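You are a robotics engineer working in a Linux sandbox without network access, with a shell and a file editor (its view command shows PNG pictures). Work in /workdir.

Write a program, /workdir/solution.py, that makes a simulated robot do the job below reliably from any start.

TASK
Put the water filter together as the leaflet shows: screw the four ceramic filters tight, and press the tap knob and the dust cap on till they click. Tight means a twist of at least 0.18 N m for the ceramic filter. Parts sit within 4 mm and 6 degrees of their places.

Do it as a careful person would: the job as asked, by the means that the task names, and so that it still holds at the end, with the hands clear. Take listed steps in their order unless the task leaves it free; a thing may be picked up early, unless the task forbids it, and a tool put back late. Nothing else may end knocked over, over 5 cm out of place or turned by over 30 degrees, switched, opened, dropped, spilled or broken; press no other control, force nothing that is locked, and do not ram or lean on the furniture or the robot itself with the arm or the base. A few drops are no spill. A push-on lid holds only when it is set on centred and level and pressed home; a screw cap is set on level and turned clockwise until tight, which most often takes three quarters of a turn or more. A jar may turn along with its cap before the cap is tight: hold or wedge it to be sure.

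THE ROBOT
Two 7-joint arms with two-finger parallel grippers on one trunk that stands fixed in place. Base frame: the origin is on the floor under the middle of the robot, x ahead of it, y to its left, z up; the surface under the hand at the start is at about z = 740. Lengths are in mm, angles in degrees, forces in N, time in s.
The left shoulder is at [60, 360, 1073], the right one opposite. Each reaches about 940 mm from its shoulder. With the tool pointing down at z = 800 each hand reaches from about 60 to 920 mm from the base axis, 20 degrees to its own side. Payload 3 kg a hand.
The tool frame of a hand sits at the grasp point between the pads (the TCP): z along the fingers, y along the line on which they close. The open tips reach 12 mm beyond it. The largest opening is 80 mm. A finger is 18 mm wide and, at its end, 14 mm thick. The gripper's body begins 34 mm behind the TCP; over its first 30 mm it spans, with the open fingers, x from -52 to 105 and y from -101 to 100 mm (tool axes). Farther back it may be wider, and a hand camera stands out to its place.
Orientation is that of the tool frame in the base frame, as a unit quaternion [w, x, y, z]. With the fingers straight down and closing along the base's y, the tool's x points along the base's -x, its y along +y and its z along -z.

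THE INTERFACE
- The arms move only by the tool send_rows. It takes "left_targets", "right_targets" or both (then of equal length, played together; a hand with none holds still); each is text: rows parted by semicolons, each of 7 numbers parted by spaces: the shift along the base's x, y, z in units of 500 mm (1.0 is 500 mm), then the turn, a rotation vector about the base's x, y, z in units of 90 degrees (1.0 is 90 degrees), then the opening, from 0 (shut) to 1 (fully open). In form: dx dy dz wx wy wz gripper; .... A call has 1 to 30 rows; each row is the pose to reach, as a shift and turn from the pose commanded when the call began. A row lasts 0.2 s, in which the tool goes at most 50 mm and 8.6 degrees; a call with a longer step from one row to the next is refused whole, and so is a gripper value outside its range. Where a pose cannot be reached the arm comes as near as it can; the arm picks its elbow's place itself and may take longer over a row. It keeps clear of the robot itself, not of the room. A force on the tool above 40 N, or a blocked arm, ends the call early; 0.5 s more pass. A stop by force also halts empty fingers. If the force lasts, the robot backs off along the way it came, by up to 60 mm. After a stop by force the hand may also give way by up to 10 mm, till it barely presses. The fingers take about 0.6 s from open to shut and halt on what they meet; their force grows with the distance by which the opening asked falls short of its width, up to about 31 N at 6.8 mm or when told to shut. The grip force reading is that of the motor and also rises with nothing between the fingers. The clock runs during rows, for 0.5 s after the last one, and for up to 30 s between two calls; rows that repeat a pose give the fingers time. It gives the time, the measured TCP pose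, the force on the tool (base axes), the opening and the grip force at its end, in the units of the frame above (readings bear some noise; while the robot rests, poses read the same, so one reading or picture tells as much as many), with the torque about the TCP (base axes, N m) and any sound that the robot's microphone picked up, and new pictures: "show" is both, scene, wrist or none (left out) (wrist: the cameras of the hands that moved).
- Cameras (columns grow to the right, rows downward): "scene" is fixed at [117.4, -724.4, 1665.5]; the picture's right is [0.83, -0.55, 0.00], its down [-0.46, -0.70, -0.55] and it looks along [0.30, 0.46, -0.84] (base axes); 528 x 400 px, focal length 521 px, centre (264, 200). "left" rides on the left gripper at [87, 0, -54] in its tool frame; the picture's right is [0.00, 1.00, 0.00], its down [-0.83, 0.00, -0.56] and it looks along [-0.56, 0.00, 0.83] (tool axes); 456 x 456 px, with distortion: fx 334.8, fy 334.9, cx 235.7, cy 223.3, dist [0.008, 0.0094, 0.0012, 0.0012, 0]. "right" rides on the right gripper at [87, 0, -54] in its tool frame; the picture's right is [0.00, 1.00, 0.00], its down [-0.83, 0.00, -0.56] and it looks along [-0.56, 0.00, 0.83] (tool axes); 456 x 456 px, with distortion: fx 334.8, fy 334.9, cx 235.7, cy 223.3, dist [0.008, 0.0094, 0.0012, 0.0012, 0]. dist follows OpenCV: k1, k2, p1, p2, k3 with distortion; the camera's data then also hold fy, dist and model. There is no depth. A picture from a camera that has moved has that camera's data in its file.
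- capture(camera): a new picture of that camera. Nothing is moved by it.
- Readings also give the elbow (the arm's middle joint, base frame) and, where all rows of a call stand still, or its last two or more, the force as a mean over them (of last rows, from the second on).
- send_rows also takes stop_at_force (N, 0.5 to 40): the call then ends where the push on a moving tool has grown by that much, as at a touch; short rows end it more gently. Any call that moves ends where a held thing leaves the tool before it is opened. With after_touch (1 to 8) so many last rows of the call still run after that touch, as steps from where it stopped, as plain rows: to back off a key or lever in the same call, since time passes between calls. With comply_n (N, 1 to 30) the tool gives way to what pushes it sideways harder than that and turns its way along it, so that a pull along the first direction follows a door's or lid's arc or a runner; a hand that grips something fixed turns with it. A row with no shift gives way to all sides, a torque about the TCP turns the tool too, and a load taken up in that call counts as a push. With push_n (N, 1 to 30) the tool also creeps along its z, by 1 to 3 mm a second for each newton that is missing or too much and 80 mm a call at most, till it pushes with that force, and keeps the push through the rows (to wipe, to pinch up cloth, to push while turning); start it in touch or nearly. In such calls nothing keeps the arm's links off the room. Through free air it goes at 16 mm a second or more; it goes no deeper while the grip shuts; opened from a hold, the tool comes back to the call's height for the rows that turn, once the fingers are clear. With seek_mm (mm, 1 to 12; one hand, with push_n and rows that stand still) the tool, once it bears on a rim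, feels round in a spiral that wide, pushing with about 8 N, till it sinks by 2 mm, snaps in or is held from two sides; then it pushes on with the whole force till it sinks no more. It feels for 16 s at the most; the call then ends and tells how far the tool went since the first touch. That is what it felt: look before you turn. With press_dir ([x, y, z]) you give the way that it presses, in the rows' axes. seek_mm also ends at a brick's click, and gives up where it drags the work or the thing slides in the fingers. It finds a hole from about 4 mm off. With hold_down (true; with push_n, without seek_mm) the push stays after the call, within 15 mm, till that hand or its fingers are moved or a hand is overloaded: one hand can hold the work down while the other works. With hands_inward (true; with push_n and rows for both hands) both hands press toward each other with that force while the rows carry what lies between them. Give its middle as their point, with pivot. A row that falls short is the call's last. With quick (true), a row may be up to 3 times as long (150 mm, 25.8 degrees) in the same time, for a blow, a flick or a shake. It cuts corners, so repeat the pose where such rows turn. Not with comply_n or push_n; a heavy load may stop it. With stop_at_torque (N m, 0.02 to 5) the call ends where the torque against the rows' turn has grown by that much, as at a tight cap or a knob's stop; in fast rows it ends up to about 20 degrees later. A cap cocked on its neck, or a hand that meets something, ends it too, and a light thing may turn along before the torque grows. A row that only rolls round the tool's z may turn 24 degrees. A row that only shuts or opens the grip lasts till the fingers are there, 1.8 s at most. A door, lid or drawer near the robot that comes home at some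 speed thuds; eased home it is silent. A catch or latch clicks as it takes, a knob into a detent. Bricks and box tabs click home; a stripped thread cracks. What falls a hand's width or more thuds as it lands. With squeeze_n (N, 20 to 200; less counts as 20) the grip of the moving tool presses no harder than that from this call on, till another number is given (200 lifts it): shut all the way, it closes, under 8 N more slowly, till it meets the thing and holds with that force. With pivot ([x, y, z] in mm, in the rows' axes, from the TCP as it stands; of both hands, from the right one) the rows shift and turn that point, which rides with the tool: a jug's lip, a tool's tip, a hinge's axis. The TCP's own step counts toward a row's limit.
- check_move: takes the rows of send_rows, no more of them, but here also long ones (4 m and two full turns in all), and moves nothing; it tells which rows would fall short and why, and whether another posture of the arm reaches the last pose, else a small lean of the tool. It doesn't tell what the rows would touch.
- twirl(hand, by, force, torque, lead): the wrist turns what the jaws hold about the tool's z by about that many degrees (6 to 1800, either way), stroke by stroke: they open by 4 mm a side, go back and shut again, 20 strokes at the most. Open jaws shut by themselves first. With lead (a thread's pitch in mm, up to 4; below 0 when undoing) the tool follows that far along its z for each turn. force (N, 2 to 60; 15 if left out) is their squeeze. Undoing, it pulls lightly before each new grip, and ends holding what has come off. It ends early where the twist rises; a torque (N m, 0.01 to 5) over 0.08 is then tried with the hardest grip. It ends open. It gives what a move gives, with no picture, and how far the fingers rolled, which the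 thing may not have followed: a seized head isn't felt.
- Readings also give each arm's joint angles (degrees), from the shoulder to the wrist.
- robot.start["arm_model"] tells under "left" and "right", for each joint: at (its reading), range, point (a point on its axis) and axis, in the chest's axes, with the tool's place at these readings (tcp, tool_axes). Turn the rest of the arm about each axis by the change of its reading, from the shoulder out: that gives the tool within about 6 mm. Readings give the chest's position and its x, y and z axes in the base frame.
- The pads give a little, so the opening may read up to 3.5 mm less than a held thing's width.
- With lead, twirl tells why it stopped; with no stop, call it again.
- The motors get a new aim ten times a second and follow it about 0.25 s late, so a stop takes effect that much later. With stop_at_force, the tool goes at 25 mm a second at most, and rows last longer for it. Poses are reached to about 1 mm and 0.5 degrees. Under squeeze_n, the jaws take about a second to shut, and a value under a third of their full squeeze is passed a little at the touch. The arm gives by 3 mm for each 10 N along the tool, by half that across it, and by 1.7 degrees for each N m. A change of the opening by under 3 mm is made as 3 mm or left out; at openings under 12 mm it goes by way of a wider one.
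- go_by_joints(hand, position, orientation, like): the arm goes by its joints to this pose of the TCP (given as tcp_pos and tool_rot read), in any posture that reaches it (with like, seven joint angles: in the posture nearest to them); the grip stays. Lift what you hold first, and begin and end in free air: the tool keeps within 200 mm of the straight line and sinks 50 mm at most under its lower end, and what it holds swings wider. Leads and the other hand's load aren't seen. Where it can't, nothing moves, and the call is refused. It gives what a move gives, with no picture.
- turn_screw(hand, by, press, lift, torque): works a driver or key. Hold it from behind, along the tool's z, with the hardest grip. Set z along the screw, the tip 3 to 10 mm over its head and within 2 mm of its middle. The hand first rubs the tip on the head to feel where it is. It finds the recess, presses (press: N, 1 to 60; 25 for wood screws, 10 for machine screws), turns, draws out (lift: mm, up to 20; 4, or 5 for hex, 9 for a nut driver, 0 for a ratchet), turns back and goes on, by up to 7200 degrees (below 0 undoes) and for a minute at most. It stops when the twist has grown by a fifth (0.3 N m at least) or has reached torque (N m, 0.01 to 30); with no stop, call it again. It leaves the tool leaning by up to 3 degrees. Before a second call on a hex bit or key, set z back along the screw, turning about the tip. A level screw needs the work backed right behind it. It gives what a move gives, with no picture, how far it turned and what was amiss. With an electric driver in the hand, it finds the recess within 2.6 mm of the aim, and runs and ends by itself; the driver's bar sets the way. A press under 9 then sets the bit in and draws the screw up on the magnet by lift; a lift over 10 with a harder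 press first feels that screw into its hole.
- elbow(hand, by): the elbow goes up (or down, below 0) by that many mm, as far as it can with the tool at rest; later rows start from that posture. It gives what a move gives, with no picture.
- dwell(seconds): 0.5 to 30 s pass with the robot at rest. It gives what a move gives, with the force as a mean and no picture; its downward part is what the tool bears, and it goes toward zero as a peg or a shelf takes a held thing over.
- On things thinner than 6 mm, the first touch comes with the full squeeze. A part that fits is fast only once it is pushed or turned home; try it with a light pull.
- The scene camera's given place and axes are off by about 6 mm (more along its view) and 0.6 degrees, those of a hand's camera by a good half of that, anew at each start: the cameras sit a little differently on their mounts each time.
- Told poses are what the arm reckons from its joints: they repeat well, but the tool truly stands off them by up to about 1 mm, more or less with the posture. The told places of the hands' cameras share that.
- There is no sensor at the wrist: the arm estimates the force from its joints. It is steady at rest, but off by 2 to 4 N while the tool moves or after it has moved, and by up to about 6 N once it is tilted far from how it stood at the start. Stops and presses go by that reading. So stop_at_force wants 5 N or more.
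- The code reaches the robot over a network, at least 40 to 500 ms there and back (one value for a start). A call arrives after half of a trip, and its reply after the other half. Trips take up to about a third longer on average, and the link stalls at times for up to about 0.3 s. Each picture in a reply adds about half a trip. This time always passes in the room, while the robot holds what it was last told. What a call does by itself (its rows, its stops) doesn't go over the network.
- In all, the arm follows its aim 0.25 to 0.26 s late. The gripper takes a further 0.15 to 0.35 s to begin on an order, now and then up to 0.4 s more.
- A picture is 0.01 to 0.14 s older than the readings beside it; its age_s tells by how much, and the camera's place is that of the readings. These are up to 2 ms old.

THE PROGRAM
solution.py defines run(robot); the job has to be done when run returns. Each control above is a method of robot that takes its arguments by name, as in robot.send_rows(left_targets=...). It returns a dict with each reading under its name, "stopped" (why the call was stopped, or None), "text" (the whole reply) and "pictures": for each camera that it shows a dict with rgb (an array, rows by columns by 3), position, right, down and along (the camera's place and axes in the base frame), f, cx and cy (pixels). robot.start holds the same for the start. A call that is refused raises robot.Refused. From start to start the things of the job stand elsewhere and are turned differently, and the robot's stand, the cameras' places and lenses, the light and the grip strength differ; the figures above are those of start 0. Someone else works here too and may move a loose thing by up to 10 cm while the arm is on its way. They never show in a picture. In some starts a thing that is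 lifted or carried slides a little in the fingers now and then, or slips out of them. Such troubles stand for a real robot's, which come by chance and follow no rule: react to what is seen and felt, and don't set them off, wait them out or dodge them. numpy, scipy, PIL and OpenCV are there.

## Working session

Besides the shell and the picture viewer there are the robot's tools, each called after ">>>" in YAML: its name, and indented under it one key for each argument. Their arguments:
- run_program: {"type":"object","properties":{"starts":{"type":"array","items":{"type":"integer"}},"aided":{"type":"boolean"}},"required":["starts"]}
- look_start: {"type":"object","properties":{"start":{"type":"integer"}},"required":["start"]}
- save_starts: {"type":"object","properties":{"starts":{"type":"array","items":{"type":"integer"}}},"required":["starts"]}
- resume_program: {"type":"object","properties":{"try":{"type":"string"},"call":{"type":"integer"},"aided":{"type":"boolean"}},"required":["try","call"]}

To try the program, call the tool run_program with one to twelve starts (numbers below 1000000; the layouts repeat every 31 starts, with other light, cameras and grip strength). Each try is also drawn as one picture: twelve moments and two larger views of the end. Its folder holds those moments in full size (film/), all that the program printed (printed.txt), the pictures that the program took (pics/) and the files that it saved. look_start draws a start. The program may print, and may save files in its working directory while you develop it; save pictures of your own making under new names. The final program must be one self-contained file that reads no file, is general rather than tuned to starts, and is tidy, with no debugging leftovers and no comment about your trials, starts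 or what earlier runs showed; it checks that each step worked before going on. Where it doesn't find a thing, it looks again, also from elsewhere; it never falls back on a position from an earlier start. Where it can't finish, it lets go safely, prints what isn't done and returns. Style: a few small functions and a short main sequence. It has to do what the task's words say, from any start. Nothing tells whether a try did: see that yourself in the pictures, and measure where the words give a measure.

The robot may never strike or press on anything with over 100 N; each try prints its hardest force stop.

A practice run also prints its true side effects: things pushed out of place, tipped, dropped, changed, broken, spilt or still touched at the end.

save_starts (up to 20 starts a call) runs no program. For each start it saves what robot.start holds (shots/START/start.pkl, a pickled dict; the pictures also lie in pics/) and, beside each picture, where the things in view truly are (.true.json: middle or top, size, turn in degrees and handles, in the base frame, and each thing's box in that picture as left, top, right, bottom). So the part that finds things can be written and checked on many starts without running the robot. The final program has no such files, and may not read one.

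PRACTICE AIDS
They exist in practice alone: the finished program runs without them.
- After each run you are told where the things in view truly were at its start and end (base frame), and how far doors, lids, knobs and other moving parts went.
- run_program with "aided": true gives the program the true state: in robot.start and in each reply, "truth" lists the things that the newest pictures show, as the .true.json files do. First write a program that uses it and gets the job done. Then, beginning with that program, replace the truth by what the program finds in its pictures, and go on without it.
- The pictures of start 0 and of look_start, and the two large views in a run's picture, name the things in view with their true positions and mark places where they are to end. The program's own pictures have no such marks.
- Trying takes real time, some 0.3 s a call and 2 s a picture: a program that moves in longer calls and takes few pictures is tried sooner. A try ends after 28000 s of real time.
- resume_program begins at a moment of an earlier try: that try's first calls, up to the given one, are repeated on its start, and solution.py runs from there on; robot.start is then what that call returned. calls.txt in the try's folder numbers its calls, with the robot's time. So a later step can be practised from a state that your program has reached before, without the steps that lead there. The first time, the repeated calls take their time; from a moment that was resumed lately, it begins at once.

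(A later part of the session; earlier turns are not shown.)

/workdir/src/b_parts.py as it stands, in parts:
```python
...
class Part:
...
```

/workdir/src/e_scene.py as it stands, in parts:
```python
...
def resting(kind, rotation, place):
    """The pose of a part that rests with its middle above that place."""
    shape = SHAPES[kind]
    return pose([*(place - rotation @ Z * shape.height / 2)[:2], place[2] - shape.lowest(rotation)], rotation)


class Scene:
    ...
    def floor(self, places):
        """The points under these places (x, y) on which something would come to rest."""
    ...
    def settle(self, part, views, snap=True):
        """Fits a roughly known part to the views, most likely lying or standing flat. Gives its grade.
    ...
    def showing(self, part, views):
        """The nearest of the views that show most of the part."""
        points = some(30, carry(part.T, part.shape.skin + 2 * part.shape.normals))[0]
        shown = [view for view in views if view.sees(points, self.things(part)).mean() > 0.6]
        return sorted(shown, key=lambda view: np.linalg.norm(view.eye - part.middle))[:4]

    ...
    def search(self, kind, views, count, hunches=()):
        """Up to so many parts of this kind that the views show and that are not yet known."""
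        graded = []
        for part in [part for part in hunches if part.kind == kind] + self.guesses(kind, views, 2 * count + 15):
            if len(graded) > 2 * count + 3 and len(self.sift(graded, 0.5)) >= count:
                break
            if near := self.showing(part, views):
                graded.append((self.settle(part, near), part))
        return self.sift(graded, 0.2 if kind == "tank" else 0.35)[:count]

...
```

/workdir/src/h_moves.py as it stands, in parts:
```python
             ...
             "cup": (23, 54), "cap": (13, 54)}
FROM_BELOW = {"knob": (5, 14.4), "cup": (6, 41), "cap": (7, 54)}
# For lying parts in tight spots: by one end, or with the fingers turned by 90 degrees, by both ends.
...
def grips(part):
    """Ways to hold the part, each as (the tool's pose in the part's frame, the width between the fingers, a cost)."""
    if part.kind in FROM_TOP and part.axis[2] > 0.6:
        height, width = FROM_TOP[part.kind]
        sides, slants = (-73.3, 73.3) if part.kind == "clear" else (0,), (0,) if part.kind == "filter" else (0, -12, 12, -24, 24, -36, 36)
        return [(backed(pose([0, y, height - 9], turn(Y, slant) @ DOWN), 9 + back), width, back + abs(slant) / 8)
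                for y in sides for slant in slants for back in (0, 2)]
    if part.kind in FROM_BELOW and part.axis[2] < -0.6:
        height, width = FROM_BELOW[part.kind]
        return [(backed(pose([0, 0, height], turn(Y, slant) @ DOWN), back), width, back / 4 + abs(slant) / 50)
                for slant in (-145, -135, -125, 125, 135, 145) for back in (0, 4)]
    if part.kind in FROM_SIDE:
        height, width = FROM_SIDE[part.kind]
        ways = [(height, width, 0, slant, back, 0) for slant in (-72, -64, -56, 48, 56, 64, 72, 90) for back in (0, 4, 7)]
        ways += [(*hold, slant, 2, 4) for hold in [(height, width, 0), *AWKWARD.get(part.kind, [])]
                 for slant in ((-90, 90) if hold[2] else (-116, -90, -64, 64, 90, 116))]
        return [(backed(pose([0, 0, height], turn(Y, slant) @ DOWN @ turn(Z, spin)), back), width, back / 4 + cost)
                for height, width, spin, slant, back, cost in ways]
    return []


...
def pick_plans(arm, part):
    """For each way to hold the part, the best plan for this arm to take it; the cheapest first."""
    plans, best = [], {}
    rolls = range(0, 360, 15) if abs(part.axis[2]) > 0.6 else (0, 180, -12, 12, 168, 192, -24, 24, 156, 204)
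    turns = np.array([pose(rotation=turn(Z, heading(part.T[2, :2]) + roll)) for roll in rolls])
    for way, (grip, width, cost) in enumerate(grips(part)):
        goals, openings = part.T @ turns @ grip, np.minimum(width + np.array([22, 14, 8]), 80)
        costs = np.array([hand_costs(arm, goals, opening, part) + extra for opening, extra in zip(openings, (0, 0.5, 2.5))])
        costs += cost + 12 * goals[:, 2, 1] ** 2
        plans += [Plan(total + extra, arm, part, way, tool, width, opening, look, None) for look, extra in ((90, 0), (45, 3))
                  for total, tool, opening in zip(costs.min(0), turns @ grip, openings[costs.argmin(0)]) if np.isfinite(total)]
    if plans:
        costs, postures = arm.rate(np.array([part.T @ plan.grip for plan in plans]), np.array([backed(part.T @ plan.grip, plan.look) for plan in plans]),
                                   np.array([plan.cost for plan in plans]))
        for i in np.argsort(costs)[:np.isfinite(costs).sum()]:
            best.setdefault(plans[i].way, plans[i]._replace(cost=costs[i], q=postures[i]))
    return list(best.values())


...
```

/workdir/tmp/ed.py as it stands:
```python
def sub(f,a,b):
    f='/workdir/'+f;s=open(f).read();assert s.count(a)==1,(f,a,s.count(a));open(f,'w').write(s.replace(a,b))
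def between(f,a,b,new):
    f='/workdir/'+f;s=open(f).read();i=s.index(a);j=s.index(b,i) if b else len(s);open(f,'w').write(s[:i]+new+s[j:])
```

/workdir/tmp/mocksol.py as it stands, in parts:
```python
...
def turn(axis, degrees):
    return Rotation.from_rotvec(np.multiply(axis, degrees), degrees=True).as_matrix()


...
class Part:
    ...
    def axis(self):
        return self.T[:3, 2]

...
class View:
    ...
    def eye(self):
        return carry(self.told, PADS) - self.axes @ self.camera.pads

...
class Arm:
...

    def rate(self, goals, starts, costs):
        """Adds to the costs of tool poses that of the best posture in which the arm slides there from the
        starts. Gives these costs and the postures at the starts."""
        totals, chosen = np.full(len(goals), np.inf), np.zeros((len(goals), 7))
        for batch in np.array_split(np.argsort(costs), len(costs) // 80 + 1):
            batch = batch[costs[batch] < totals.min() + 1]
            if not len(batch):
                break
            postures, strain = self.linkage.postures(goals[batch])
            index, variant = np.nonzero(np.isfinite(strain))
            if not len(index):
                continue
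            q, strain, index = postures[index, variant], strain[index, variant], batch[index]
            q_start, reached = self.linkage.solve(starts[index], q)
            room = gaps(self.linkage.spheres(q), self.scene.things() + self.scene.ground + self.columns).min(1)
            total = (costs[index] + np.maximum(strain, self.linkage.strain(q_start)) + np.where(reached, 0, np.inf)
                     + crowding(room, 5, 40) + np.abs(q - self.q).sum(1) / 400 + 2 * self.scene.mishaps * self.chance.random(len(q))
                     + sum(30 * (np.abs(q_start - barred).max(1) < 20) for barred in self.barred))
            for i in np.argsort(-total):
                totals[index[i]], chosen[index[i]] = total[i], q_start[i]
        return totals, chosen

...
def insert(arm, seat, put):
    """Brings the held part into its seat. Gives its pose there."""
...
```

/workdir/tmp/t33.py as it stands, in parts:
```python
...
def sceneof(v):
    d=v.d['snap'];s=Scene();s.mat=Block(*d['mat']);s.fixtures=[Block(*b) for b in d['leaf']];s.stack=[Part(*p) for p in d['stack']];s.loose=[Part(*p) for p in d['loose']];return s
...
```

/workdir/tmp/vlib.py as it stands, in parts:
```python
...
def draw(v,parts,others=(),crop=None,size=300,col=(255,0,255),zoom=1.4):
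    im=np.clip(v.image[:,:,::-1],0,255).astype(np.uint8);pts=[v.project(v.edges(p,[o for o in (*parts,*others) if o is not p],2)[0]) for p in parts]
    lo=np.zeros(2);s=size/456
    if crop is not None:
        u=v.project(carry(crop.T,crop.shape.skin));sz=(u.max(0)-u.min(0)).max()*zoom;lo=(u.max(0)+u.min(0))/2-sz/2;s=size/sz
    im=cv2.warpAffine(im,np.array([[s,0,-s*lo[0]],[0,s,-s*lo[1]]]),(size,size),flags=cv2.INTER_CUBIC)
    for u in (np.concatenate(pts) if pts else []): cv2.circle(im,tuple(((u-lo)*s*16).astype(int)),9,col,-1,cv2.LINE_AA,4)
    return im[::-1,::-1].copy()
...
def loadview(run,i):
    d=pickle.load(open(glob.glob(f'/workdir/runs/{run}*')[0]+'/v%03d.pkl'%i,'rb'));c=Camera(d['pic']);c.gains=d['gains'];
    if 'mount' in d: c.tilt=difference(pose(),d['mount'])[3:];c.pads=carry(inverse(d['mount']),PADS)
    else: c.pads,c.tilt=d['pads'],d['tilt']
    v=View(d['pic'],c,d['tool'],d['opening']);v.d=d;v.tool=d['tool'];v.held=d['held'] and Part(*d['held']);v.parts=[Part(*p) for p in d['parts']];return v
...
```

```bash
cd /workdir; for d in runs/034*; do echo $d; grep -vE '==|leaflet|truth-est|base tank|^ *[0-9]+ \[\(' $d/log.txt | cut -c1-130; done
```

```text
runs/034_start139
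   1   REFUSED go_by_joints [8.0, -9.0, 6.0, 125.0, 1.0, 64.0, 14.0] -> [64.0, 13.0, 16.0, 126.0, -48.0, 77.0, -36.0] [273.0, -70.
   2   REFUSED go_by_joints [8.0, -9.0, 6.0, 125.0, 1.0, 64.0, 14.0] -> [63.0, 13.0, 17.0, 126.0, -49.0, 77.0, -36.0] [273.0, -70.
v0   2 look cup 0.85 0.85 [ 0.3  0.4  0.3  0.  -0.  -0. ]
v1   2 look cup 0.85 0.81 [-0.2 -0.1  0.4  0.  -0.  -0. ]
   2 gripped 52.4 54 [ 0.3  0.  -0.6]
   4 FLIP drop cup 140 [384. 178. 899.]
   4   call 19 send_rows {} |  ['heard: thud'] [-3.5, -1.7, 2.1] [389.8 187.4 895.6]
  19 FLIP cup found truth [([393, 194, 762], 180)] est [([394, 194, 763], 180)]
  21 plan cup [394. 194. 763.] 31.47 10.76 right 125.0 [ 76.  32.  -2. 120. -92.  47. -36.]
v6  23 look cup 0.66 0.72 [-1.9 -0.6 -1.9  0.4 -1.9 -0. ]
v7  23 look cup 0.61 0.62 [ 0.2 -0.2  1.3 -0.4  1.9  0. ]
  23 gripped 52.1 41 [ 0.5 -0.  -1.3]
v8  23 grasp cup 0.5 [-0.8  0.4  1.6  0.   0.3  0.1] opening 52.1
  24 put 21.02 [ 412. -243.  776.] 90.0
v9  25 grasp cup 0.47 [-0.7  0.1 -0.9  0.1 -0.1  0.1] opening 51.8
  25 down [-0.1  0.5 -1.4  0.  -0.1 -0.2]
v10  25 FLIP cup set truth [([401, -251, 776], 90)] est [([400, -250, 776], 90)]
  29 plan cup [ 400. -250.  776.] 35.91 4.42 left 72.0 [ 62.  42.   7.  87. -27.  57. -66.]
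v11  31 look cup 0.75 0.75 [ 2.  -0.4  0.1  0.  -0.   0.4]
v12  31 look cup 0.64 0.54 [-0.   0.   0.1  0.  -0.  -0. ]
  31 gripped 52.4 54 [0.8 0.  0. ]
v13  32 grasp cup 0.16 [-0.1 -0.1  0.4  0.  -0.  -0. ] opening 52.4
  32 put 31.05 [ 614. -150.  776.] 90.0
v14  33 grasp cup 0.15 [-0.1  0.   0.1 -0.  -0.   0. ] opening 51.8
  33   call 76 send_rows {'stop_at_force': 8} | stopped in row 11 (left hand): the force on the tool changed by as much as was ask
  33 down [ 0.3  0.2  9.1  0.1 -0.4  0. ]
v15  33 FLIP cup set truth [([623, -150, 762], 0)] est [([600, -150, 776], 90)]
  37 plan cup [ 600. -150.  776.] 49.1 4.46 right 72.0 [  28.   16.   -7.  139.  -27.   10. -133.]
v16  39 look cup 0.05 0.05 [ 0.7  0.2  0.   0.   0.  -1.8]
  39 TROUBLE the cup is not where it was
  57 FLIP done cup
v21  58 look cap 0.83 0.83 [ 1.3 -0.2 -0.9 -0.7 -1.3 -0. ]
v22  58 look cap 0.85 0.85 [-0.1 -0.1  0.1  0.  -0.   0. ]
  58 gripped 52.4 54 [-1.6 -0.   0.3]
  60   REFUSED go_by_joints [-1.0, 9.0, -1.0, 140.0, 59.0, 101.0, -154.0] -> [-1.0, 22.0, 0.0, 138.0, 59.0, 96.0, -162.0] [388.0, 
  60 FLIP cap TROUBLE the cap slipped
v27  72 look cup 0.82 0.82 [-2.2 -0.8 -0.3  0.  -0.   0. ]
v28  72 look cup 0.82 0.78 [ 0.2  0.4 -1.  -0.   0.   0. ]
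  72 gripped 53.0 54 [-0.1 -0.   0.9]
  74 FLIP drop cup 100 [ 467. -241.  827.]
  86 FLIP cup found truth [([447, -204, 762], 0)] est [([447, -204, 763], 0)]
  86 FLIP done cup
  87 FLIP cap no plan
v33  88 look cup 0.84 0.84 [ 0.3 -0.4 -0.3  0.   0.   0. ]
v34  88 look cup 0.88 0.86 [-0.2  0.2 -0.7  0.  -0.   0. ]
  88 gripped 53.0 54 [-0.1  0.  -0.3]
  89 FLIP drop cup 140 [ 465. -237.  899.]
  89   call 183 send_rows {} |  ['heard: thud'] [1.4, 0.7, 0.1] [ 470.3 -247.2  895.4]
 102 FLIP cup found truth [([473, -253, 762], 180)] est [([473, -252, 763], 180)]
 107 shove cup [ 473. -252.  763.] 12.57 right [ 443. -288.  772.] [ 531. -200.  772.]
 107 TROUBLE no plan
 121 plan cup [ 551. -125.  763.] 28.06 7.89 right 125.0 [-7. 44. 13. 97. 35. 78. 36.]
v43 122 look cup 0.52 0.52 [ 0.  -0.3 -0.3  0.  -0.   0. ]
v44 122 look cup 0.63 0.68 [-0.3  0.2 -0.7  0.  -0.   0.1]
 122 gripped 52.4 41 [-0.5 -0.   0.3]
v45 122 grasp cup 0.5 [-1.1  0.2  1.   0.   0.1  0.1] opening 52.4
 122 put 19.69 [ 467. -242.  776.] 90.0
v46 124 grasp cup 0.65 [-0.1  0.1 -0.1  0.   0.2  0.1] opening 52.4
 124 down [-0.5  0.2 -1.5 -0.2 -0.1  0.1]
v47 124 FLIP cup set truth [([464, -229, 775], 90)] est [([460, -230, 776], 90)]
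 129 plan cup [ 460. -230.  776.] 14.01 7.48 left 56.0 [ 78.  35. -13. 122.  43. -11. -39.]
v48 132 look cup 0.3 0.36 [10.9 10.4 -3.1 14.7 12.4 23.9]
 132 TROUBLE the cup is not where it was
 149 plan cup [ 464. -228.  776.] 16.12 8.26 left 56.0 [ 80.  35. -27. 125. -18. -12.  18.]
v53 150 look cup 0.74 0.74 [ 0.8  0.2 -0.3  0.1  0.1 -0.3]
v54 150 look cup 0.69 0.7 [ 0.5 -1.  -0.7  0.   0.   0.1]
 150 gripped 53.0 54 [-0.3  0.   0.2]
v55 151 grasp cup 0.56 [1.6 0.  2.3 0.  0.  0. ] opening 53.0
 151 put 5.67 [ 460. -230.  749.] 0.0
v56 152 grasp cup 0.7 [ 0.4 -0.  -0.3  0.   0.   0. ] opening 53.0
 152 down [ 0.2  0.1 -0.5  0.   0.1  0.2]
v57 152 FLIP cup set truth [([459, -230, 762], 0)] est [([460, -230, 762], 0)]
 152 FLIP done cup
 153 FLIP cap no plan
runs/034_start140
v0   1 look cup 0.86 0.86 [ 0.3  0.4  0.1  0.  -0.   0. ]
v1   2 look cup 0.85 0.8 [-0.   0.   0.1 -0.  -0.  -0. ]
   2 gripped 53.1 54 [ 0.1 -0.  -0.2]
   3 FLIP drop cup 140 [404. 137. 898.]
   3   call 17 send_rows {} |  ['heard: thud'] [-0.2, 0.3, 4.3] [410.2 147.5 894.9]
  19 FLIP cup found truth [([414, 155, 762], 180)] est [([414, 154, 763], 180)]
  21 plan cup [414. 154. 763.] 26.12 7.65 left 125.0 [  1.  25.   2. 130.  46.  70.  22.]
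v6  22 look cup 0.57 0.57 [ 0.   0.1  0.  -0.   0.  -0. ]
v7  22 look cup 0.65 0.7 [ 0.2  0.2  0.4 -0.   0.  -0. ]
  22 gripped 52.2 41 [-0.8  0.   0.6]
v8  22 grasp cup 0.52 [-0.8 -0.   0.6  0.   0.1  0. ] opening 52.2
  22 put 18.47 [614. 350. 776.] 90.0
v9  25 grasp cup 0.54 [-0.1 -0.2 -0.   0.   0.1  0. ] opening 52.2
  25 down [-0.2  0.1 -0.8  0.1 -0.1  0. ]
v10  25 FLIP cup set truth [([601, 350, 776], 90)] est [([600, 350, 776], 90)]
  27 plan cup [600. 350. 776.] 36.41 4.42 left 90.0 [ 12.  16.  -7. 130. -17.  36.  20.]
v11  28 look cup 0.67 0.67 [ 0.4 -0.6 -0.  -0.   0.   0.2]
v12  29 look cup 0.61 0.55 [-0.2 -0.1  0.5  0.  -0.  -0. ]
  29 gripped 52.6 54 [-0.7  0.  -0. ]
v13  29 grasp cup 0.57 [-0.   0.1  0.5 -0.   0.1  0.1] opening 52.6
  29 put 31.58 [400. 116. 776.] 90.0
v14  31 grasp cup 0.59 [-0.  -0.1  0.2  0.  -0.1 -0. ] opening 52.6
  31   call 73 send_rows {'stop_at_force': 8} | stopped in row 13 (left hand): the force on the tool changed by as much as was ask
  31 down [-0.2 -0.3  0.2  0.  -0.2 -0.3]
v15  31 FLIP cup set truth [([392, 130, 775], 90)] est [([400, 130, 776], 90)]
  35 plan cup [400. 130. 776.] 14.75 4.59 left 64.0 [  15.    3.    5.  151.   49.   38. -110.]
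v16  35 look cup 0.17 0.17 [-0.5  0.1 -0.1 -0.   0.  -2. ]
  35 TROUBLE the cup is not where it was
  46 plan cup [393. 129. 776.] 15.25 5.17 left 64.0 [   7.    2.   13.  153.   50.   38. -110.]
v21  47 look cup 0.76 0.76 [-0.1  0.5 -0.1 -0.   0.   0.1]
v22  48 look cup 0.6 0.55 [ 0.1 -1.  -0.9  0.   0.   0.1]
  48 gripped 53.1 54 [-0.2 -0.  -0.4]
v23  48 grasp cup 0.39 [ 0.4 -0.1 -1.   0.1 -0.6  0. ] opening 53.1
  48 put 12.28 [600. 350. 749.] 0.0
v24  49 grasp cup 0.67 [ 0.1  0.  -0.1  0.   0.   0. ] opening 53.1
  49 down [ 0.6 -1.  -0.1  0.  -0.   0.1]
v25  50 FLIP cup set truth [([600, 350, 762], 0)] est [([600, 350, 762], 0)]
  50 FLIP done cup
v26  51 look cap 0.59 0.65 [ 0.5 -0.2 -1.5 -0.4 -0.9 -0. ]
v27  51 look cap 0.68 0.72 [-0.3 -0.1  0.8  0.4  0.9 -0. ]
  51   call 125 send_rows {} | stopped in row 1 (right hand): the force on the tool passed its limit at 40 N (the readings are [] 
  51 gripped 52.8 54 [ 0.  -0.   2.5]
  53 FLIP drop cap 135 [ 600. -377.  902.]
  53   call 133 send_rows {} |  ['heard: thud'] [-1.3, -4.5, 0.4] [ 600.1 -388.1  906.5]
  63 FLIP cap found truth [] est [([600, -398, 759], 1)]
  63 FLIP done cap
v32  64 look cup 0.84 0.84 [ 0.4 -0.6  0.   0.   0.   0. ]
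v33  64 look cup 0.83 0.85 [ 0.2  0.   0.2 -0.  -0.   0. ]
  64 gripped 53.1 54 [ 0.8 -0.   0.2]
  66 FLIP drop cup 100 [407. 142. 827.]
  80 FLIP cup found truth [([385, 106, 762], 0)] est [([385, 105, 763], 0)]
  80 FLIP done cup
v38  82 look cap 0.59 0.59 [ 0.1  0.2  0.  -0.8  0.3  0. ]
v39  82 look cap 0.59 0.69 [ 0.2 -0.4  0.9 -0.6  0.5 -0. ]
  82 gripped 52.2 54 [-0.  -0.   0.3]
  84 FLIP drop cap 92 [ 600. -380.  809.]
  93 FLIP cap found truth [] est [([599, -341, 760], 1)]
  93 FLIP done cap
v44  94 look cup 0.84 0.84 [ 0.2  0.5  0.  -0.   0.   0. ]
v45  95 look cup 0.87 0.85 [-0.   0.2  0.2 -0.   0.   0. ]
  95 gripped 52.5 54 [ 0.4 -0.  -0.5]
  96 FLIP drop cup 140 [405. 137. 899.]
  96   call 228 send_rows {} |  ['heard: thud'] [-1.3, -1.3, 4.2] [410.2 147.6 895.4]
 112 FLIP cup found truth [([414, 157, 762], 180)] est [([414, 157, 763], 180)]
 116 shove cup [414. 157. 763.] 12.9 left [381. 121. 773.] [470. 210. 773.]
 117 TROUBLE no plan
 117   call 250 send_rows {} | stopped in row 1 (left hand): the force on the tool passed its limit at 40 N (the readings are  [] 
 137 shove cup [486. 274. 763.] 12.95 left [453. 237. 773.] [542. 326. 773.]
 138 TROUBLE no plan
 157 plan cup [593. 378. 763.] 27.8 10.59 left 145.0 [  -9.   42.   20.   93.  -28.   83. -195.]
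v58 159 look cup 0.48 0.48 [ 0.7 -0.2 -0.3  0.  -0.   0. ]
v59 159 look cup 0.52 0.6 [-0.4  0.3  0.3 -0.  -0.  -0. ]
 159 gripped 52.6 41 [-0.2 -0.  -0.2]
v60 159 grasp cup 0.52 [-0.1 -0.2  0.1  0.1 -0.  -0.1] opening 52.6
 160 put 18.63 [407. 142. 776.] 90.0
v61 162 grasp cup 0.65 [-0.3  0.1  0.3  0.  -0.  -0. ] opening 52.6
 162   call 299 send_rows {'stop_at_force': 8} | stopped in row 13 (left hand): the force on the tool changed by as much as was as
 162 down [-0.4  0.6 -0.4  0.  -0.   0.1]
v62 162 FLIP cup set truth [([403, 130, 775], 90)] est [([400, 130, 776], 90)]
 166 plan cup [400. 130. 776.] 37.38 5.52 left 64.0 [ 29.   2.  18. 153. -56.  36. -20.]
v63 167 look cup 0.82 0.82 [ 3.1 -1.  -0.1  0.  -0.   0.3]
v64 167 look cup 0.73 0.67 [-0.2  0.1 -0.4 -0.   0.  -0.1]
 167 gripped 53.1 54 [0.5 0.  0.9]
v65 167 grasp cup 0.33 [-1.5  0.  -0.4 -0.  -0.5  0. ] opening 53.1
 167 put 32.35 [427. -58. 776.] 90.0
v66 168 grasp cup 0.52 [-0.  -0.   0.1  0.  -0.  -0. ] opening 53.1
 168 down [-0.4 -0.1 -0.9 -0.  -0.1 -0. ]
v67 168 FLIP cup set truth [([422, -71, 776], 90)] est [([420, -70, 776], 90)]
 172 plan cup [420. -70. 776.] 15.46 10.38 left 56.0 [102.  56. -51.  91.  15.  76. 105.]
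v68 173 look cup 0.75 0.75 [ 2.5 -1.9 -0.2 -0.   0.   0.5]
v69 173 look cup 0.75 0.73 [-0.1 -0.4  0.2 -0.   0.  -0.2]
 173 gripped 53.0 54 [ 0.4 -0.   0.2]
v70 173 grasp cup 0.65 [-0.3 -0.1 -0.3  0.   0.   0. ] opening 53.0
 173 put 5.95 [400. 130. 749.] 0.0
v71 175 grasp cup 0.65 [-0.1  0.   0.2  0.  -0.   0. ] opening 53.0
 175   call 344 send_rows {'stop_at_force': 8} | stopped in row 13 (left hand): the force on the tool changed by as much as was as
 175 down [-0.2  0.5  0.6 -0.2  0.2  0. ]
v72 175 FLIP cup set truth [([400, 131, 762], 0)] est [([400, 130, 762], 0)]
 175 FLIP done cup
v73 178 look cap 0.64 0.7 [ 0.4  0.   1.  -0.1 -1.1  0. ]
v74 178 look cap 0.65 0.73 [ 0.  -0.  -0.  -0.1  0.8  0. ]
 178 gripped 53.0 54 [ 0.6 -0.   0.5]
 181 FLIP drop cap 135 [ 600. -377.  902.]
 181   call 366 send_rows {} |  ['heard: thud'] [-1.6, -3.9, 0.4] [ 599.9 -386.3  907. ]
 199 FLIP cap found truth [] est [([599, -396, 759], 0)]
 199 FLIP done cap
runs/034_start141
v0   2 look cup 0.85 0.85 [ 0.9 -0.1  0.2  0.  -0.   0. ]
v1   2 look cup 0.84 0.82 [-0.2 -0.   0.3 -0.  -0.  -0. ]
   2 gripped 52.5 54 [0.4 0.  0.5]
   4 FLIP drop cup 140 [480. 219. 899.]
   4   call 16 send_rows {} |  ['heard: thud'] [0.9, 0.7, 0.7] [480.2 231.5 895.5]
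  19 FLIP cup found truth [([481, 240, 762], 180)] est [([480, 241, 763], 180)]
  24 shove cup [480. 241. 763.] 12.62 left [520. 276. 772.] [431. 187. 772.]
  24 TROUBLE no plan
  44 plan cup [396. 184. 763.] 27.19 7.33 left 125.0 [  7.  34.   3. 113.  22.  85.  16.]
v10  45 look cup 0.63 0.63 [ 0.2 -0.2 -0.   0.   0.   0. ]
v11  45 look cup 0.66 0.68 [ 0.2 -0.   0.4  0.   0.   0.1]
  45 gripped 51.6 41 [-0.5  0.   1.1]
v12  46 grasp cup 0.56 [-0.8  0.1  0.8  0.   0.1  0. ] opening 51.6
  46 put 20.22 [487. 222. 776.] 90.0
v13  47 grasp cup 0.62 [-0.1 -0.1 -0.1 -0.   0.1 -0. ] opening 51.6
  47   call 65 send_rows {'stop_at_force': 8} | stopped in row 13 (left hand): the force on the tool changed by as much as was ask
  47 down [-0.8  0.3 -0.2 -0.  -0.2 -0. ]
v14  47 FLIP cup set truth [([481, 210, 776], 90)] est [([480, 210, 776], 90)]
  52 plan cup [480. 210. 776.] 11.82 6.16 right 56.0 [ 41.  31.  11. 127.  -4. -11.  -7.]
v15  54 look cup 0.73 0.73 [ 1.2 -2.1 -1.1  0.  -0.   0.1]
v16  54 look cup 0.78 0.76 [ 0.4  0.7 -0.5 -0.   0.  -0.1]
  54 gripped 52.5 54 [ 0.6  0.  -0. ]
v17  54 grasp cup 0.75 [-0.3 -0.1 -0.4  0.  -0.  -0. ] opening 52.5
  54 put 4.36 [480. 170. 749.] 0.0
v18  55 grasp cup 0.68 [-0.1  0.   0.1 -0.   0.  -0. ] opening 52.5
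  55 down [-0.3  0.  -2.3 -0.   0.1 -0.3]
v19  55 FLIP cup set truth [([480, 171, 762], 0)] est [([480, 170, 762], 0)]
  55 FLIP done cup
v20  57 look cap 0.1 0.1 [-1.6 -5.9 -0.5 -2.  -0.5  0.2]
  57 FLIP cap TROUBLE the cap is not where it was
v25  70 look cup 0.84 0.84 [ 0.7  0.9  0.1 -0.   0.   0. ]
v26  70 look cup 0.87 0.85 [ 0.2  0.   0.3 -0.   0.  -0. ]
  70 gripped 52.8 54 [-0.2  0.   0.9]
  71 FLIP drop cup 100 [487. 222. 827.]
  84 FLIP cup found truth [([466, 185, 762], 0)] est [([466, 186, 763], 0)]
  84 FLIP done cup
v31  86 look cap 0.8 0.86 [-0.1 -0.9 -2.6 -2.3 -0.4 -0. ]
v32  86 look cap 0.87 0.84 [ 0.1  0.1  0.1  0.3 -0.1 -0. ]
  86 gripped 53.1 54 [-0.7  0.   1.6]
  87 FLIP drop cap 92 [ 529. -355.  809.]
  97 FLIP cap found truth [] est [([528, -355, 776], 90)]
  99 plan cap [ 528. -355.  776.] 19.07 2.5 right 56.0 [ -3.  30.  -4. 108.  15.  74.  14.]
v37 100 look cap 0.83 0.89 [ 0.2 -0.1 -2.5  0.3  0.6 -0.3]
v38 100 look cap 0.73 0.73 [ 0.2 -0.3  0.8 -0.3 -0.6  0. ]
 100 gripped 53.1 54 [0.7 0.  0.4]
v39 101 grasp cap 0.53 [ 0.3 -0.1 -1.3 -0.1 -0.1  0.1] opening 53.1
 101 put 15.56 [ 511. -345.  776.] 90.0
v40 101 grasp cap 0.62 [-0.4  0.   0.3 -0.   0.   0. ] opening 53.1
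 101 down [-0.4 -0.2 -1.9  0.  -0.   0.1]
v41 101 FLIP cap set truth [] est [([520, -350, 776], 90)]
 104 plan cap [ 520. -350.  776.] 33.06 2.23 right 56.0 [ -3.  29.  -4. 110.  15.  73.  15.]
v42 105 look cap 0.82 0.88 [ 1.3  2.5 -1.9  0.4  0.7  0.1]
v43 105 look cap 0.74 0.75 [-0.1 -0.4  0.2 -0.4 -0.7 -0.1]
 105 gripped 52.8 54 [ 0.5 -0.   0.2]
v44 105 grasp cap 0.62 [-0.3 -0.1  0.1  0.   0.1 -0. ] opening 52.8
 105 put 30.86 [420.  60. 776.] 90.0
v45 106 grasp cap 0.61 [-0.3 -0.   0.2  0.  -0.  -0. ] opening 52.8
 106 down [-0.2  0.6 -1.1  0.   0.1 -0.1]
v46 106 FLIP cap set truth [] est [([420, 70, 776], 90)]
 109 plan cap [420.  70. 776.] 46.61 2.79 right 56.0 [ 55.  43.   5.  86. -20.  82. -22.]
v47 110 look cap 0.83 0.89 [ 6.4  0.4 -1.9 -0.5  0.   0.6]
v48 110 look cap 0.77 0.72 [-0.1  0.1 -0.1  0.6  0.  -0. ]
 110 gripped 52.2 54 [ 0.5  0.  -0.4]
v49 110 grasp cap 0.55 [-0.4 -0.1  0.1  0.  -0.1 -0.1] opening 52.2
 110 put 43.8 [ 510. -350.  776.] 90.0
v50 111 grasp cap 0.64 [-0.1 -0.1  0.1  0.   0.1 -0. ] opening 52.2
 111 down [-0.1 -0.1 -2.2  0.  -0.2  0.1]
v51 111 FLIP cap set truth [] est [([520, -350, 776], 90)]
 113 plan cap [ 520. -350.  776.] 60.93 2.2 right 56.0 [  3.  32.  -3. 105.   2.  77.  -0.]
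v52 114 look cap 0.81 0.87 [-0.5  1.1 -2.1  0.   0.7  0.2]
v53 114 look cap 0.54 0.49 [ 0.4 -0.2  1.3  0.  -0.7 -0.1]
 114 gripped 52.5 54 [0.1 0.  0.4]
v54 114 grasp cap 0.57 [-0.5 -0.1  0.3  0.1 -0.  -0.1] opening 52.5
 115 put 58.76 [420.  60. 776.] 90.0
v55 116 grasp cap 0.59 [-0.3  0.   0.2  0.   0.1 -0. ] opening 52.5
 116 down [ 0.5 -0.5 -2.1  0.1 -0.3  0.3]
v56 116 FLIP cap set truth [] est [([420, 70, 776], 90)]
 120 plan cap [420.  70. 776.] 74.6 2.79 right 56.0 [ 55.  43.   5.  86. -20.  82. -22.]
v57 120 look cap 0.77 0.77 [ 0.5 -0.5 -1.2 -0.  -0.   0.3]
v58 120 look cap 0.78 0.73 [-0.1 -0.  -0.8  0.   0.  -0. ]
 120 gripped 52.5 54 [-0.8 -0.   0.5]
v59 121 grasp cap 0.6 [-0.3 -0.1  0.6  0.   0.1 -0. ] opening 52.5
 121 put 71.78 [ 510. -350.  776.] 90.0
v60 122 grasp cap 0.66 [ 0.1 -0.  -0.  -0.   0.1  0. ] opening 52.5
 122 down [ 0.  -0.2 -1.9 -0.   0.1 -0.1]
v61 122 FLIP cap set truth [] est [([520, -350, 776], 90)]
 122 FLIP done cap
v62 124 look cup 0.84 0.84 [ 0.7  1.4  0.1 -0.   0.   0. ]
v63 125 look cup 0.87 0.84 [ 0.1 -0.   0.2 -0.   0.  -0. ]
 125 gripped 53.1 54 [-0.6 -0.   0.6]
 126 FLIP drop cup 140 [480. 219. 898.]
 126   call 277 send_rows {} |  ['heard: thud'] [0.6, 0.8, 0.1] [479.9 231.6 894.4]
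 142 FLIP cup found truth [([480, 237, 762], 180)] est [([479, 238, 763], 180)]
 148 shove cup [479. 238. 763.] 12.65 left [518. 273. 772.] [430. 184. 772.]
 149   call 297 send_rows {'stop_at_force': 12} | stopped in row 13 (left hand): the force on the tool passed its limit at 40 N (t
 149 TROUBLE no plan
 168 shove cup [444. 200. 763.] 12.72 left [483. 233. 772.] [395. 145. 772.]
 169   call 314 send_rows {'stop_at_force': 12} | stopped in row 9 (left hand): the force on the tool changed by as much as was as
 169 TROUBLE no plan
 169   call 316 send_rows {} | stopped in row 1 (left hand): the force on the tool passed its limit at 40 N (the readings are  [] 
 193 plan cup [415. 163. 763.] 27.92 7.62 left 125.0 [ 17.  37.  -6. 107.  27.  88.  15.]
v76 193 look cup 0.63 0.63 [-0.1 -0.3  0.1  0.   0.   0. ]
v77 194 look cup 0.64 0.66 [0.3 0.2 0.4 0.  0.  0.1]
 194 gripped 51.9 41 [ 0.4  0.  -0.2]
v78 194 grasp cup 0.53 [-0.7  0.   0.5  0.   0.   0. ] opening 51.9
 195 put 20.43 [487. 222. 776.] 90.0
v79 197 grasp cup 0.55 [-0.1 -0.  -0.   0.   0.1  0. ] opening 51.9
 197 down [ 0.3 -0.2 -0.7 -0.3  0.2 -0.3]
v80 197 FLIP cup set truth [([479, 211, 776], 90)] est [([480, 210, 776], 90)]
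 205 plan cup [480. 210. 776.] 13.39 6.65 right 56.0 [ 42.  32.   8. 126. -15. -11.   3.]
v81 207 look cup 0.73 0.73 [-0.4 -1.1 -1.2  0.  -0.  -0.8]
v82 207 look cup 0.78 0.76 [ 0.4  0.8 -0.5 -0.   0.   0.1]
 207 gripped 52.5 54 [ 1.3  0.  -0.2]
v83 208 grasp cup 0.72 [ 0.  -0.1  0.1  0.  -0.   0. ] opening 52.5
 208 put 5.28 [480. 170. 749.] 0.0
v84 209 grasp cup 0.67 [-0.1  0.   0.1  0.   0.   0. ] opening 52.5
 209 down [-0.1  0.1 -2.2 -0.  -0.1 -0.1]
v85 209 FLIP cup set truth [([480, 171, 762], 0)] est [([480, 170, 762], 0)]
 209 FLIP done cup
v86 211 look cap 0.78 0.78 [-0.1  0.  -1.  -0.   0.   0.1]
v87 211 look cap 0.7 0.63 [ 0.   0.1 -0.2  0.  -0.  -0.1]
 211 gripped 52.2 54 [ 0.2 -0.  -0.1]
 213 FLIP drop cap 135 [ 520. -357.  842.]
 231 FLIP cap found truth [] est [([519, -373, 759], 0)]
 231 FLIP done cap
runs/034_start144
v0   1 look cup 0.88 0.88 [-1.1  0.2 -0.2  0.  -0.   0. ]
v1   1 look cup 0.86 0.83 [ 0.3 -0.  -0.6  0.  -0.  -0. ]
   1 gripped 52.5 54 [ 0.4 -0.   0.7]
   3 FLIP drop cup 140 [ 600. -299.  899.]
   3   call 17 send_rows {} |  ['heard: thud'] [-0.5, 3.1, -2.0] [ 600.2 -311.5  895.7]
  19 FLIP cup found truth [([601, -324, 762], 180)] est [([602, -323, 763], 180)]
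  23 shove cup [ 602. -323.  763.] 12.55 right [ 605. -372.  773.] [ 605. -247.  773.]
  23 TROUBLE no plan
  56 plan cup [ 602. -172.  763.] 27.81 8.32 right 125.0 [ -7.  30.   6. 123.  72.  56.  34.]
v10  57 look cup 0.56 0.56 [-0.  -1.1 -0.2  0.  -0.   0. ]
v11  57 look cup 0.57 0.66 [-0.3  0.4 -0.1  0.   0.   0.1]
  57 gripped 52.2 41 [ 0.1  0.  -0.2]
v12  57 grasp cup 0.47 [-0.1 -0.1  0.4 -0.   0.1 -0. ] opening 52.2
  58 put 19.33 [ 592. -257.  776.] 90.0
v13  60 grasp cup 0.51 [-0.1 -0.1 -0.1 -0.   0.1 -0.1] opening 52.2
  60 down [-0.3  0.1 -1.4 -0.  -0.1  0.2]
v14  60 FLIP cup set truth [([579, -251, 776], 90)] est [([580, -250, 776], 90)]
  64 plan cup [ 580. -250.  776.] 16.51 9.25 right 56.0 [ 95.  39. -59. 148.  46.  -0.  30.]
v15  65 look cup 0.7 0.7 [-1.5  0.3 -0.8 -0.  -0.  -1.3]
v16  65 look cup 0.73 0.72 [ 0.5 -0.4 -0.3  0.   0.   0.2]
  65 gripped 52.8 54 [ 0.4 -0.   0.2]
v17  65 grasp cup 0.64 [-0.1 -0.1 -0.1  0.   0.   0. ] opening 52.8
  65 put 6.84 [ 580. -250.  749.] 0.0
v18  66 grasp cup 0.66 [-0.   0.1  0.2 -0.   0.  -0. ] opening 52.8
  66 down [-0.4  0.4 -0.7  0.2 -0.   0.3]
v19  67 FLIP cup set truth [([579, -251, 762], 0)] est [([580, -250, 762], 0)]
  67 FLIP done cup
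v20  67 look cap 0.78 0.84 [-0.8 -1.2 -2.3 -1.6  0.1  0. ]
v21  68 look cap 0.78 0.81 [ 0.  -0.3  0.6  0.1  0.  -0. ]
  68 gripped 53.1 54 [0.  0.  2.2]
  69 FLIP drop cap 135 [ 464. -156.  903.]
  69   call 113 send_rows {} |  ['heard: thud'] [-0.3, 2.9, -0.7] [ 469.4 -165.4  906.9]
  80 FLIP cap found truth [] est [([475, -174, 759], 180)]
  84 shove cap [ 475. -174.  759.] 13.0 right [ 441. -139.  770.] [ 529. -228.  770.]
  85 TROUBLE no plan
 102 FLIP done cap
v30 103 look cup 0.89 0.89 [-1.2 -0.9  0.1  0.  -0.  -0. ]
v31 104 look cup 0.72 0.61 [ 0.5  0.  -1.   0.  -0.   0. ]
 104   call 158 send_rows {'stop_at_force': 10} | stopped in row 13 (right hand): the force on the tool changed by as much as was 
 104 FLIP cup TROUBLE the hand did not get to the cup
v36 110 look cap 0.74 0.8 [-0.7 -0.2  0.9 -1.4  0.6  0. ]
v37 111 look cap 0.56 0.47 [ 0.2 -0.1 -0.2  0.1  0.5  0. ]
 111 gripped 52.2 54 [ 0.1  0.  -0.4]
 112 FLIP drop cap 92 [ 565. -238.  829.]
 122 FLIP cap found truth [] est [([546, -204, 759], 180)]
 126 shove cap [ 546. -204.  759.] 12.77 right [ 585. -171.  769.] [ 496. -260.  769.]
 126 TROUBLE no plan
 140 FLIP done cap
v46 141 look cup 0.88 0.88 [-1.   0.1  0.1 -0.  -0.   0. ]
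v47 141 look cup 0.89 0.87 [ 0.2 -0.  -0.3  0.   0.  -0. ]
 141 gripped 52.5 54 [-0.7 -0.  -0.9]
 143 FLIP drop cup 140 [ 580. -258.  899.]
 143   call 242 send_rows {} |  ['heard: thud'] [-0.4, 3.7, -1.9] [ 580.  -269.1  894.6]
 160 FLIP cup found truth [([580, -279, 762], 180)] est [([581, -278, 763], 180)]
 164 plan cup [ 581. -278.  763.] 34.46 12.28 left 125.0 [ 66.  64.  -1.  62. -64.  62. -63.]
v52 166 look cup 0.65 0.65 [-0.  -1.6  0.2  0.  -0.   0. ]
v53 166 look cup 0.67 0.71 [-0.4 -0.3  0.6 -0.   0.   0.1]
 166   call 268 send_rows {'stop_at_force': 10} | stopped in row 7 (left hand): the arm was blocked (forearm on something outside)
 166 TROUBLE the hand did not get to the cup
 178 shove cup [ 581. -278.  763.] 12.65 right [ 617. -311.  773.] [ 529. -223.  773.]
 178 TROUBLE no plan
 204 plan cup [ 473. -172.  763.] 28.25 8.37 right 125.0 [  4.  26.  -6. 129.  58.  68.  24.]
v62 205 look cup 0.57 0.57 [-0.  -1.2 -0.   0.  -0.   0. ]
v63 205 look cup 0.63 0.67 [-0.3  0.4 -0.7  0.  -0.   0.1]
 205 gripped 52.2 41 [-0.1 -0.   0. ]
v64 206 grasp cup 0.52 [-0.3 -0.1  0.6 -0.   0.1 -0. ] opening 52.2
 206 put 19.37 [ 580. -264.  776.] 90.0
v65 208 grasp cup 0.63 [-0.1  0.  -0.1 -0.   0.1 -0. ] opening 52.2
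 208 down [ 0.1 -0.4 -1.4 -0.   0.   0.2]
v66 208 FLIP cup set truth [([579, -252, 776], 90)] est [([580, -250, 776], 90)]
 213 plan cup [ 580. -250.  776.] 35.1 3.37 right 72.0 [ 15.  20.   4. 124. -26.  46. -51.]
v67 214 look cup 0.67 0.67 [-0.5 -0.2 -0.3  0.   0.   0.6]
v68 215 look cup 0.58 0.5 [-0.1  0.1 -0.8  0.   0.   0.1]
 215 gripped 52.5 54 [ 0.9 -0.   0.1]
v69 215 grasp cup 0.28 [-1.1 -0.1 -0.4  0.1 -1.1  0.2] opening 52.5
 216 put 31.44 [ 568. -257.  776.] 90.0
v70 217 grasp cup 0.46 [-0.  0.  0.  0. -0. -0.] opening 52.5
 217 down [ 0.3 -0.2 -1.3 -0.2 -0.3 -0.2]
v71 217 FLIP cup set truth [([545, -272, 762], 0)] est [([580, -250, 776], 90)]
 222 plan cup [ 580. -250.  776.] 13.18 7.85 right 56.0 [  12.   43.    5.   86.  -11.   85. -189.]
v72 224 look cup 0.18 0.18 [ 0.2  2.4 -0.2 -0.   0.  -4.3]
 224 TROUBLE the cup is not where it was
 289 FLIP done cup
 290 FLIP cap no plan
```

```bash
cd /workdir; export OMP_NUM_THREADS=1 OPENBLAS_NUM_THREADS=1; cat > tmp/t34.py <<'E'
from t33 import *
ims=[]
for run,idx,c in [('034_start144',range(22,26),(475,-174)),('034_start144',range(26,30),None),('034_start140',range(28,32),(600,-398)),('034_start140',range(75,79),(599,-396)),('034_start141',range(88,92),(519,-373)),('034_start140',range(40,44),(599,-341))]:
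    V=[loadview(run,i) for i in idx];s=sceneof(V[-1]);s.loose=[p for p in s.loose if p.kind!='cap'];s.mishaps=1
    F=s.search('cap',V,1)[0];c=F.middle;out=[]
    for R in (np.eye(3),turn(Y,180)):
        p=Part('cap',resting('cap',R,s.floor(c[None,:2])[0]));near=s.showing(p,V);out.append(round(float(s.settle(p,near)),2))
    print(run,c.round(),out,len(near))
    ims+=[np.clip(draw(v,[],crop=p,size=160)*2.0,0,255).astype(np.uint8) for v in (near*4)[:4]]
cv2.imwrite('/workdir/tmp/a.png',np.vstack([np.hstack(ims[i:i+8]) for i in range(0,len(ims),8)]))
E
cd tmp; python t34.py
```

```text
034_start144 [ 475. -174.  759.] [0.72, 0.73] 4
034_start144 [ 597. -255.  760.] [0.35, 0.29] 1
034_start140 [ 600. -398.  759.] [0.71, 0.71] 3
034_start140 [ 599. -396.  759.] [0.76, 0.48] 3
034_start141 [ 519. -373.  759.] [0.78, 0.74] 3
034_start140 [ 599. -341.  760.] [0.73, 0.73] 3
```

View /workdir/tmp/a.png

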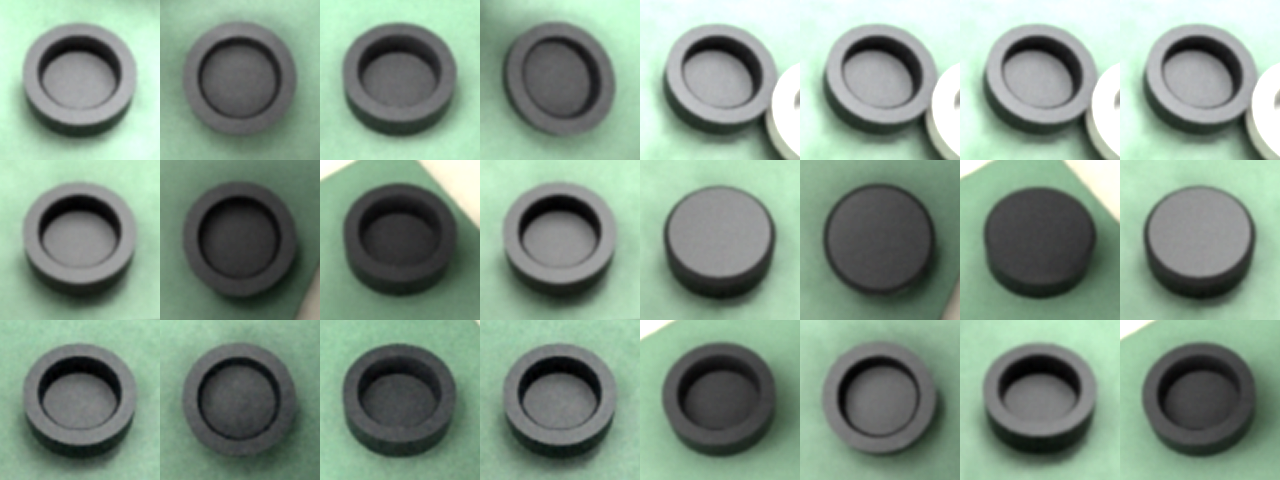

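```bash
cd /workdir; export OMP_NUM_THREADS=1 OPENBLAS_NUM_THREADS=1; cat > tmp/e1.py <<'E'
import sys;sys.path.insert(0,'/workdir/tmp')
from ed import *
sub('src/e_scene.py','''                graded.append((self.settle(part, near), part))
''','''                hollow = kind == "cap" and part.axis[2] < -0.7  # its closed side has no edge that the hollow one lacks
                graded.append((self.settle(part, near) * (1 + 0.18 * hollow), part))
''')
sub('src/h_moves.py','''"cup": (6, 41), "cap": (7, 54)}''','''"cup": (8, 54), "cap": (3, 54)}''')
sub('src/h_moves.py','(-72, -64, -56, 48, 56, 64, 72, 90)','(-72, -64, -56, 42, 48, 56, 64, 72, 90)')
sub('src/f_hand.py','''    def rate(self, goals, starts, costs):
        """Adds to the costs of tool poses that of the best posture in which the arm slides there from the
        starts. Gives these costs and the postures at the starts."""''','''    def rate(self, goals, starts, costs, slack=1):
        """Adds to the costs of tool poses that of the best posture in which the arm slides there from the starts.
        Gives these costs and the postures at the starts. Poses that exceed the best by the slack are passed over."""''')
sub('src/f_hand.py','totals.min() + 1]','totals.min() + slack]')
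sub('src/h_moves.py','''np.array([plan.cost for plan in plans]))
''','''np.array([plan.cost for plan in plans]), 1 + 8 * (part.detours + arm.scene.mishaps > 0))
''')
E
python tmp/e1.py; ./mk.sh; cp solution.py tmp/mocksol.py; cd tmp; (python mocktest.py 0 4 14 15 16 17 20 > /tmp/m1.txt 2>&1 &  python mocktest.py 22 23 24 25 26 27 28 > /tmp/m2.txt 2>&1; wait); cat /tmp/m1.txt /tmp/m2.txt | cut -c1-200
```

```text
Still running in the background as job /tmp/bash_jobs.1000/dd4339cb5ecc (pid 13440).
```

```bash
cat /tmp/bash_jobs.1000/dd4339cb5ecc/stdout /tmp/bash_jobs.1000/dd4339cb5ecc/stderr
```

```text
only 12
The water filter is put together.
layout 0 322 calls 110 s
only 13
   mock: unreachable right [ 380. -270.  855.] [[ 12.  -8.   4. 168.   2.  19.  -0.]]
   mock: unreachable right [ 380. -270.  870.] [[ 11. -11.   5. 168.   3.  23.  -1.]]
The water filter is put together.
layout 4 306 calls 91 s
only 15
   mock: unreachable left [344. 360. 819.] [[ 27.  -3. -28. 168.  -4.  26.   2.]]
The water filter is put together.
layout 14 357 calls 113 s
only 15
The water filter is put together.
layout 15 330 calls 92 s
only 15
The water filter is put together.
layout 16 319 calls 100 s
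only 15
The water filter is put together.
layout 17 352 calls 98 s
only 15
The water filter is put together.
layout 20 333 calls 116 s
only 15
The water filter is put together.
layout 22 353 calls 102 s
only 15
The water filter is put together.
layout 23 323 calls 89 s
only 15
   mock: unreachable left [338. 415. 819.] [[ 47.  -5. -62. 168. -10.  26.  10.]]
The water filter is put together.
layout 24 401 calls 131 s
only 15
The water filter is put together.
layout 25 323 calls 91 s
only 15
   mock: unreachable left [344. 360. 819.] [[ 36.  -3. -37. 168.  -5.  26.   3.]]
The water filter is put together.
layout 26 329 calls 101 s
only 15
The water filter is put together.
layout 27 336 calls 85 s
only 15
The water filter is put together.
layout 28 327 calls 90 s
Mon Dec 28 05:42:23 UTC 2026
```

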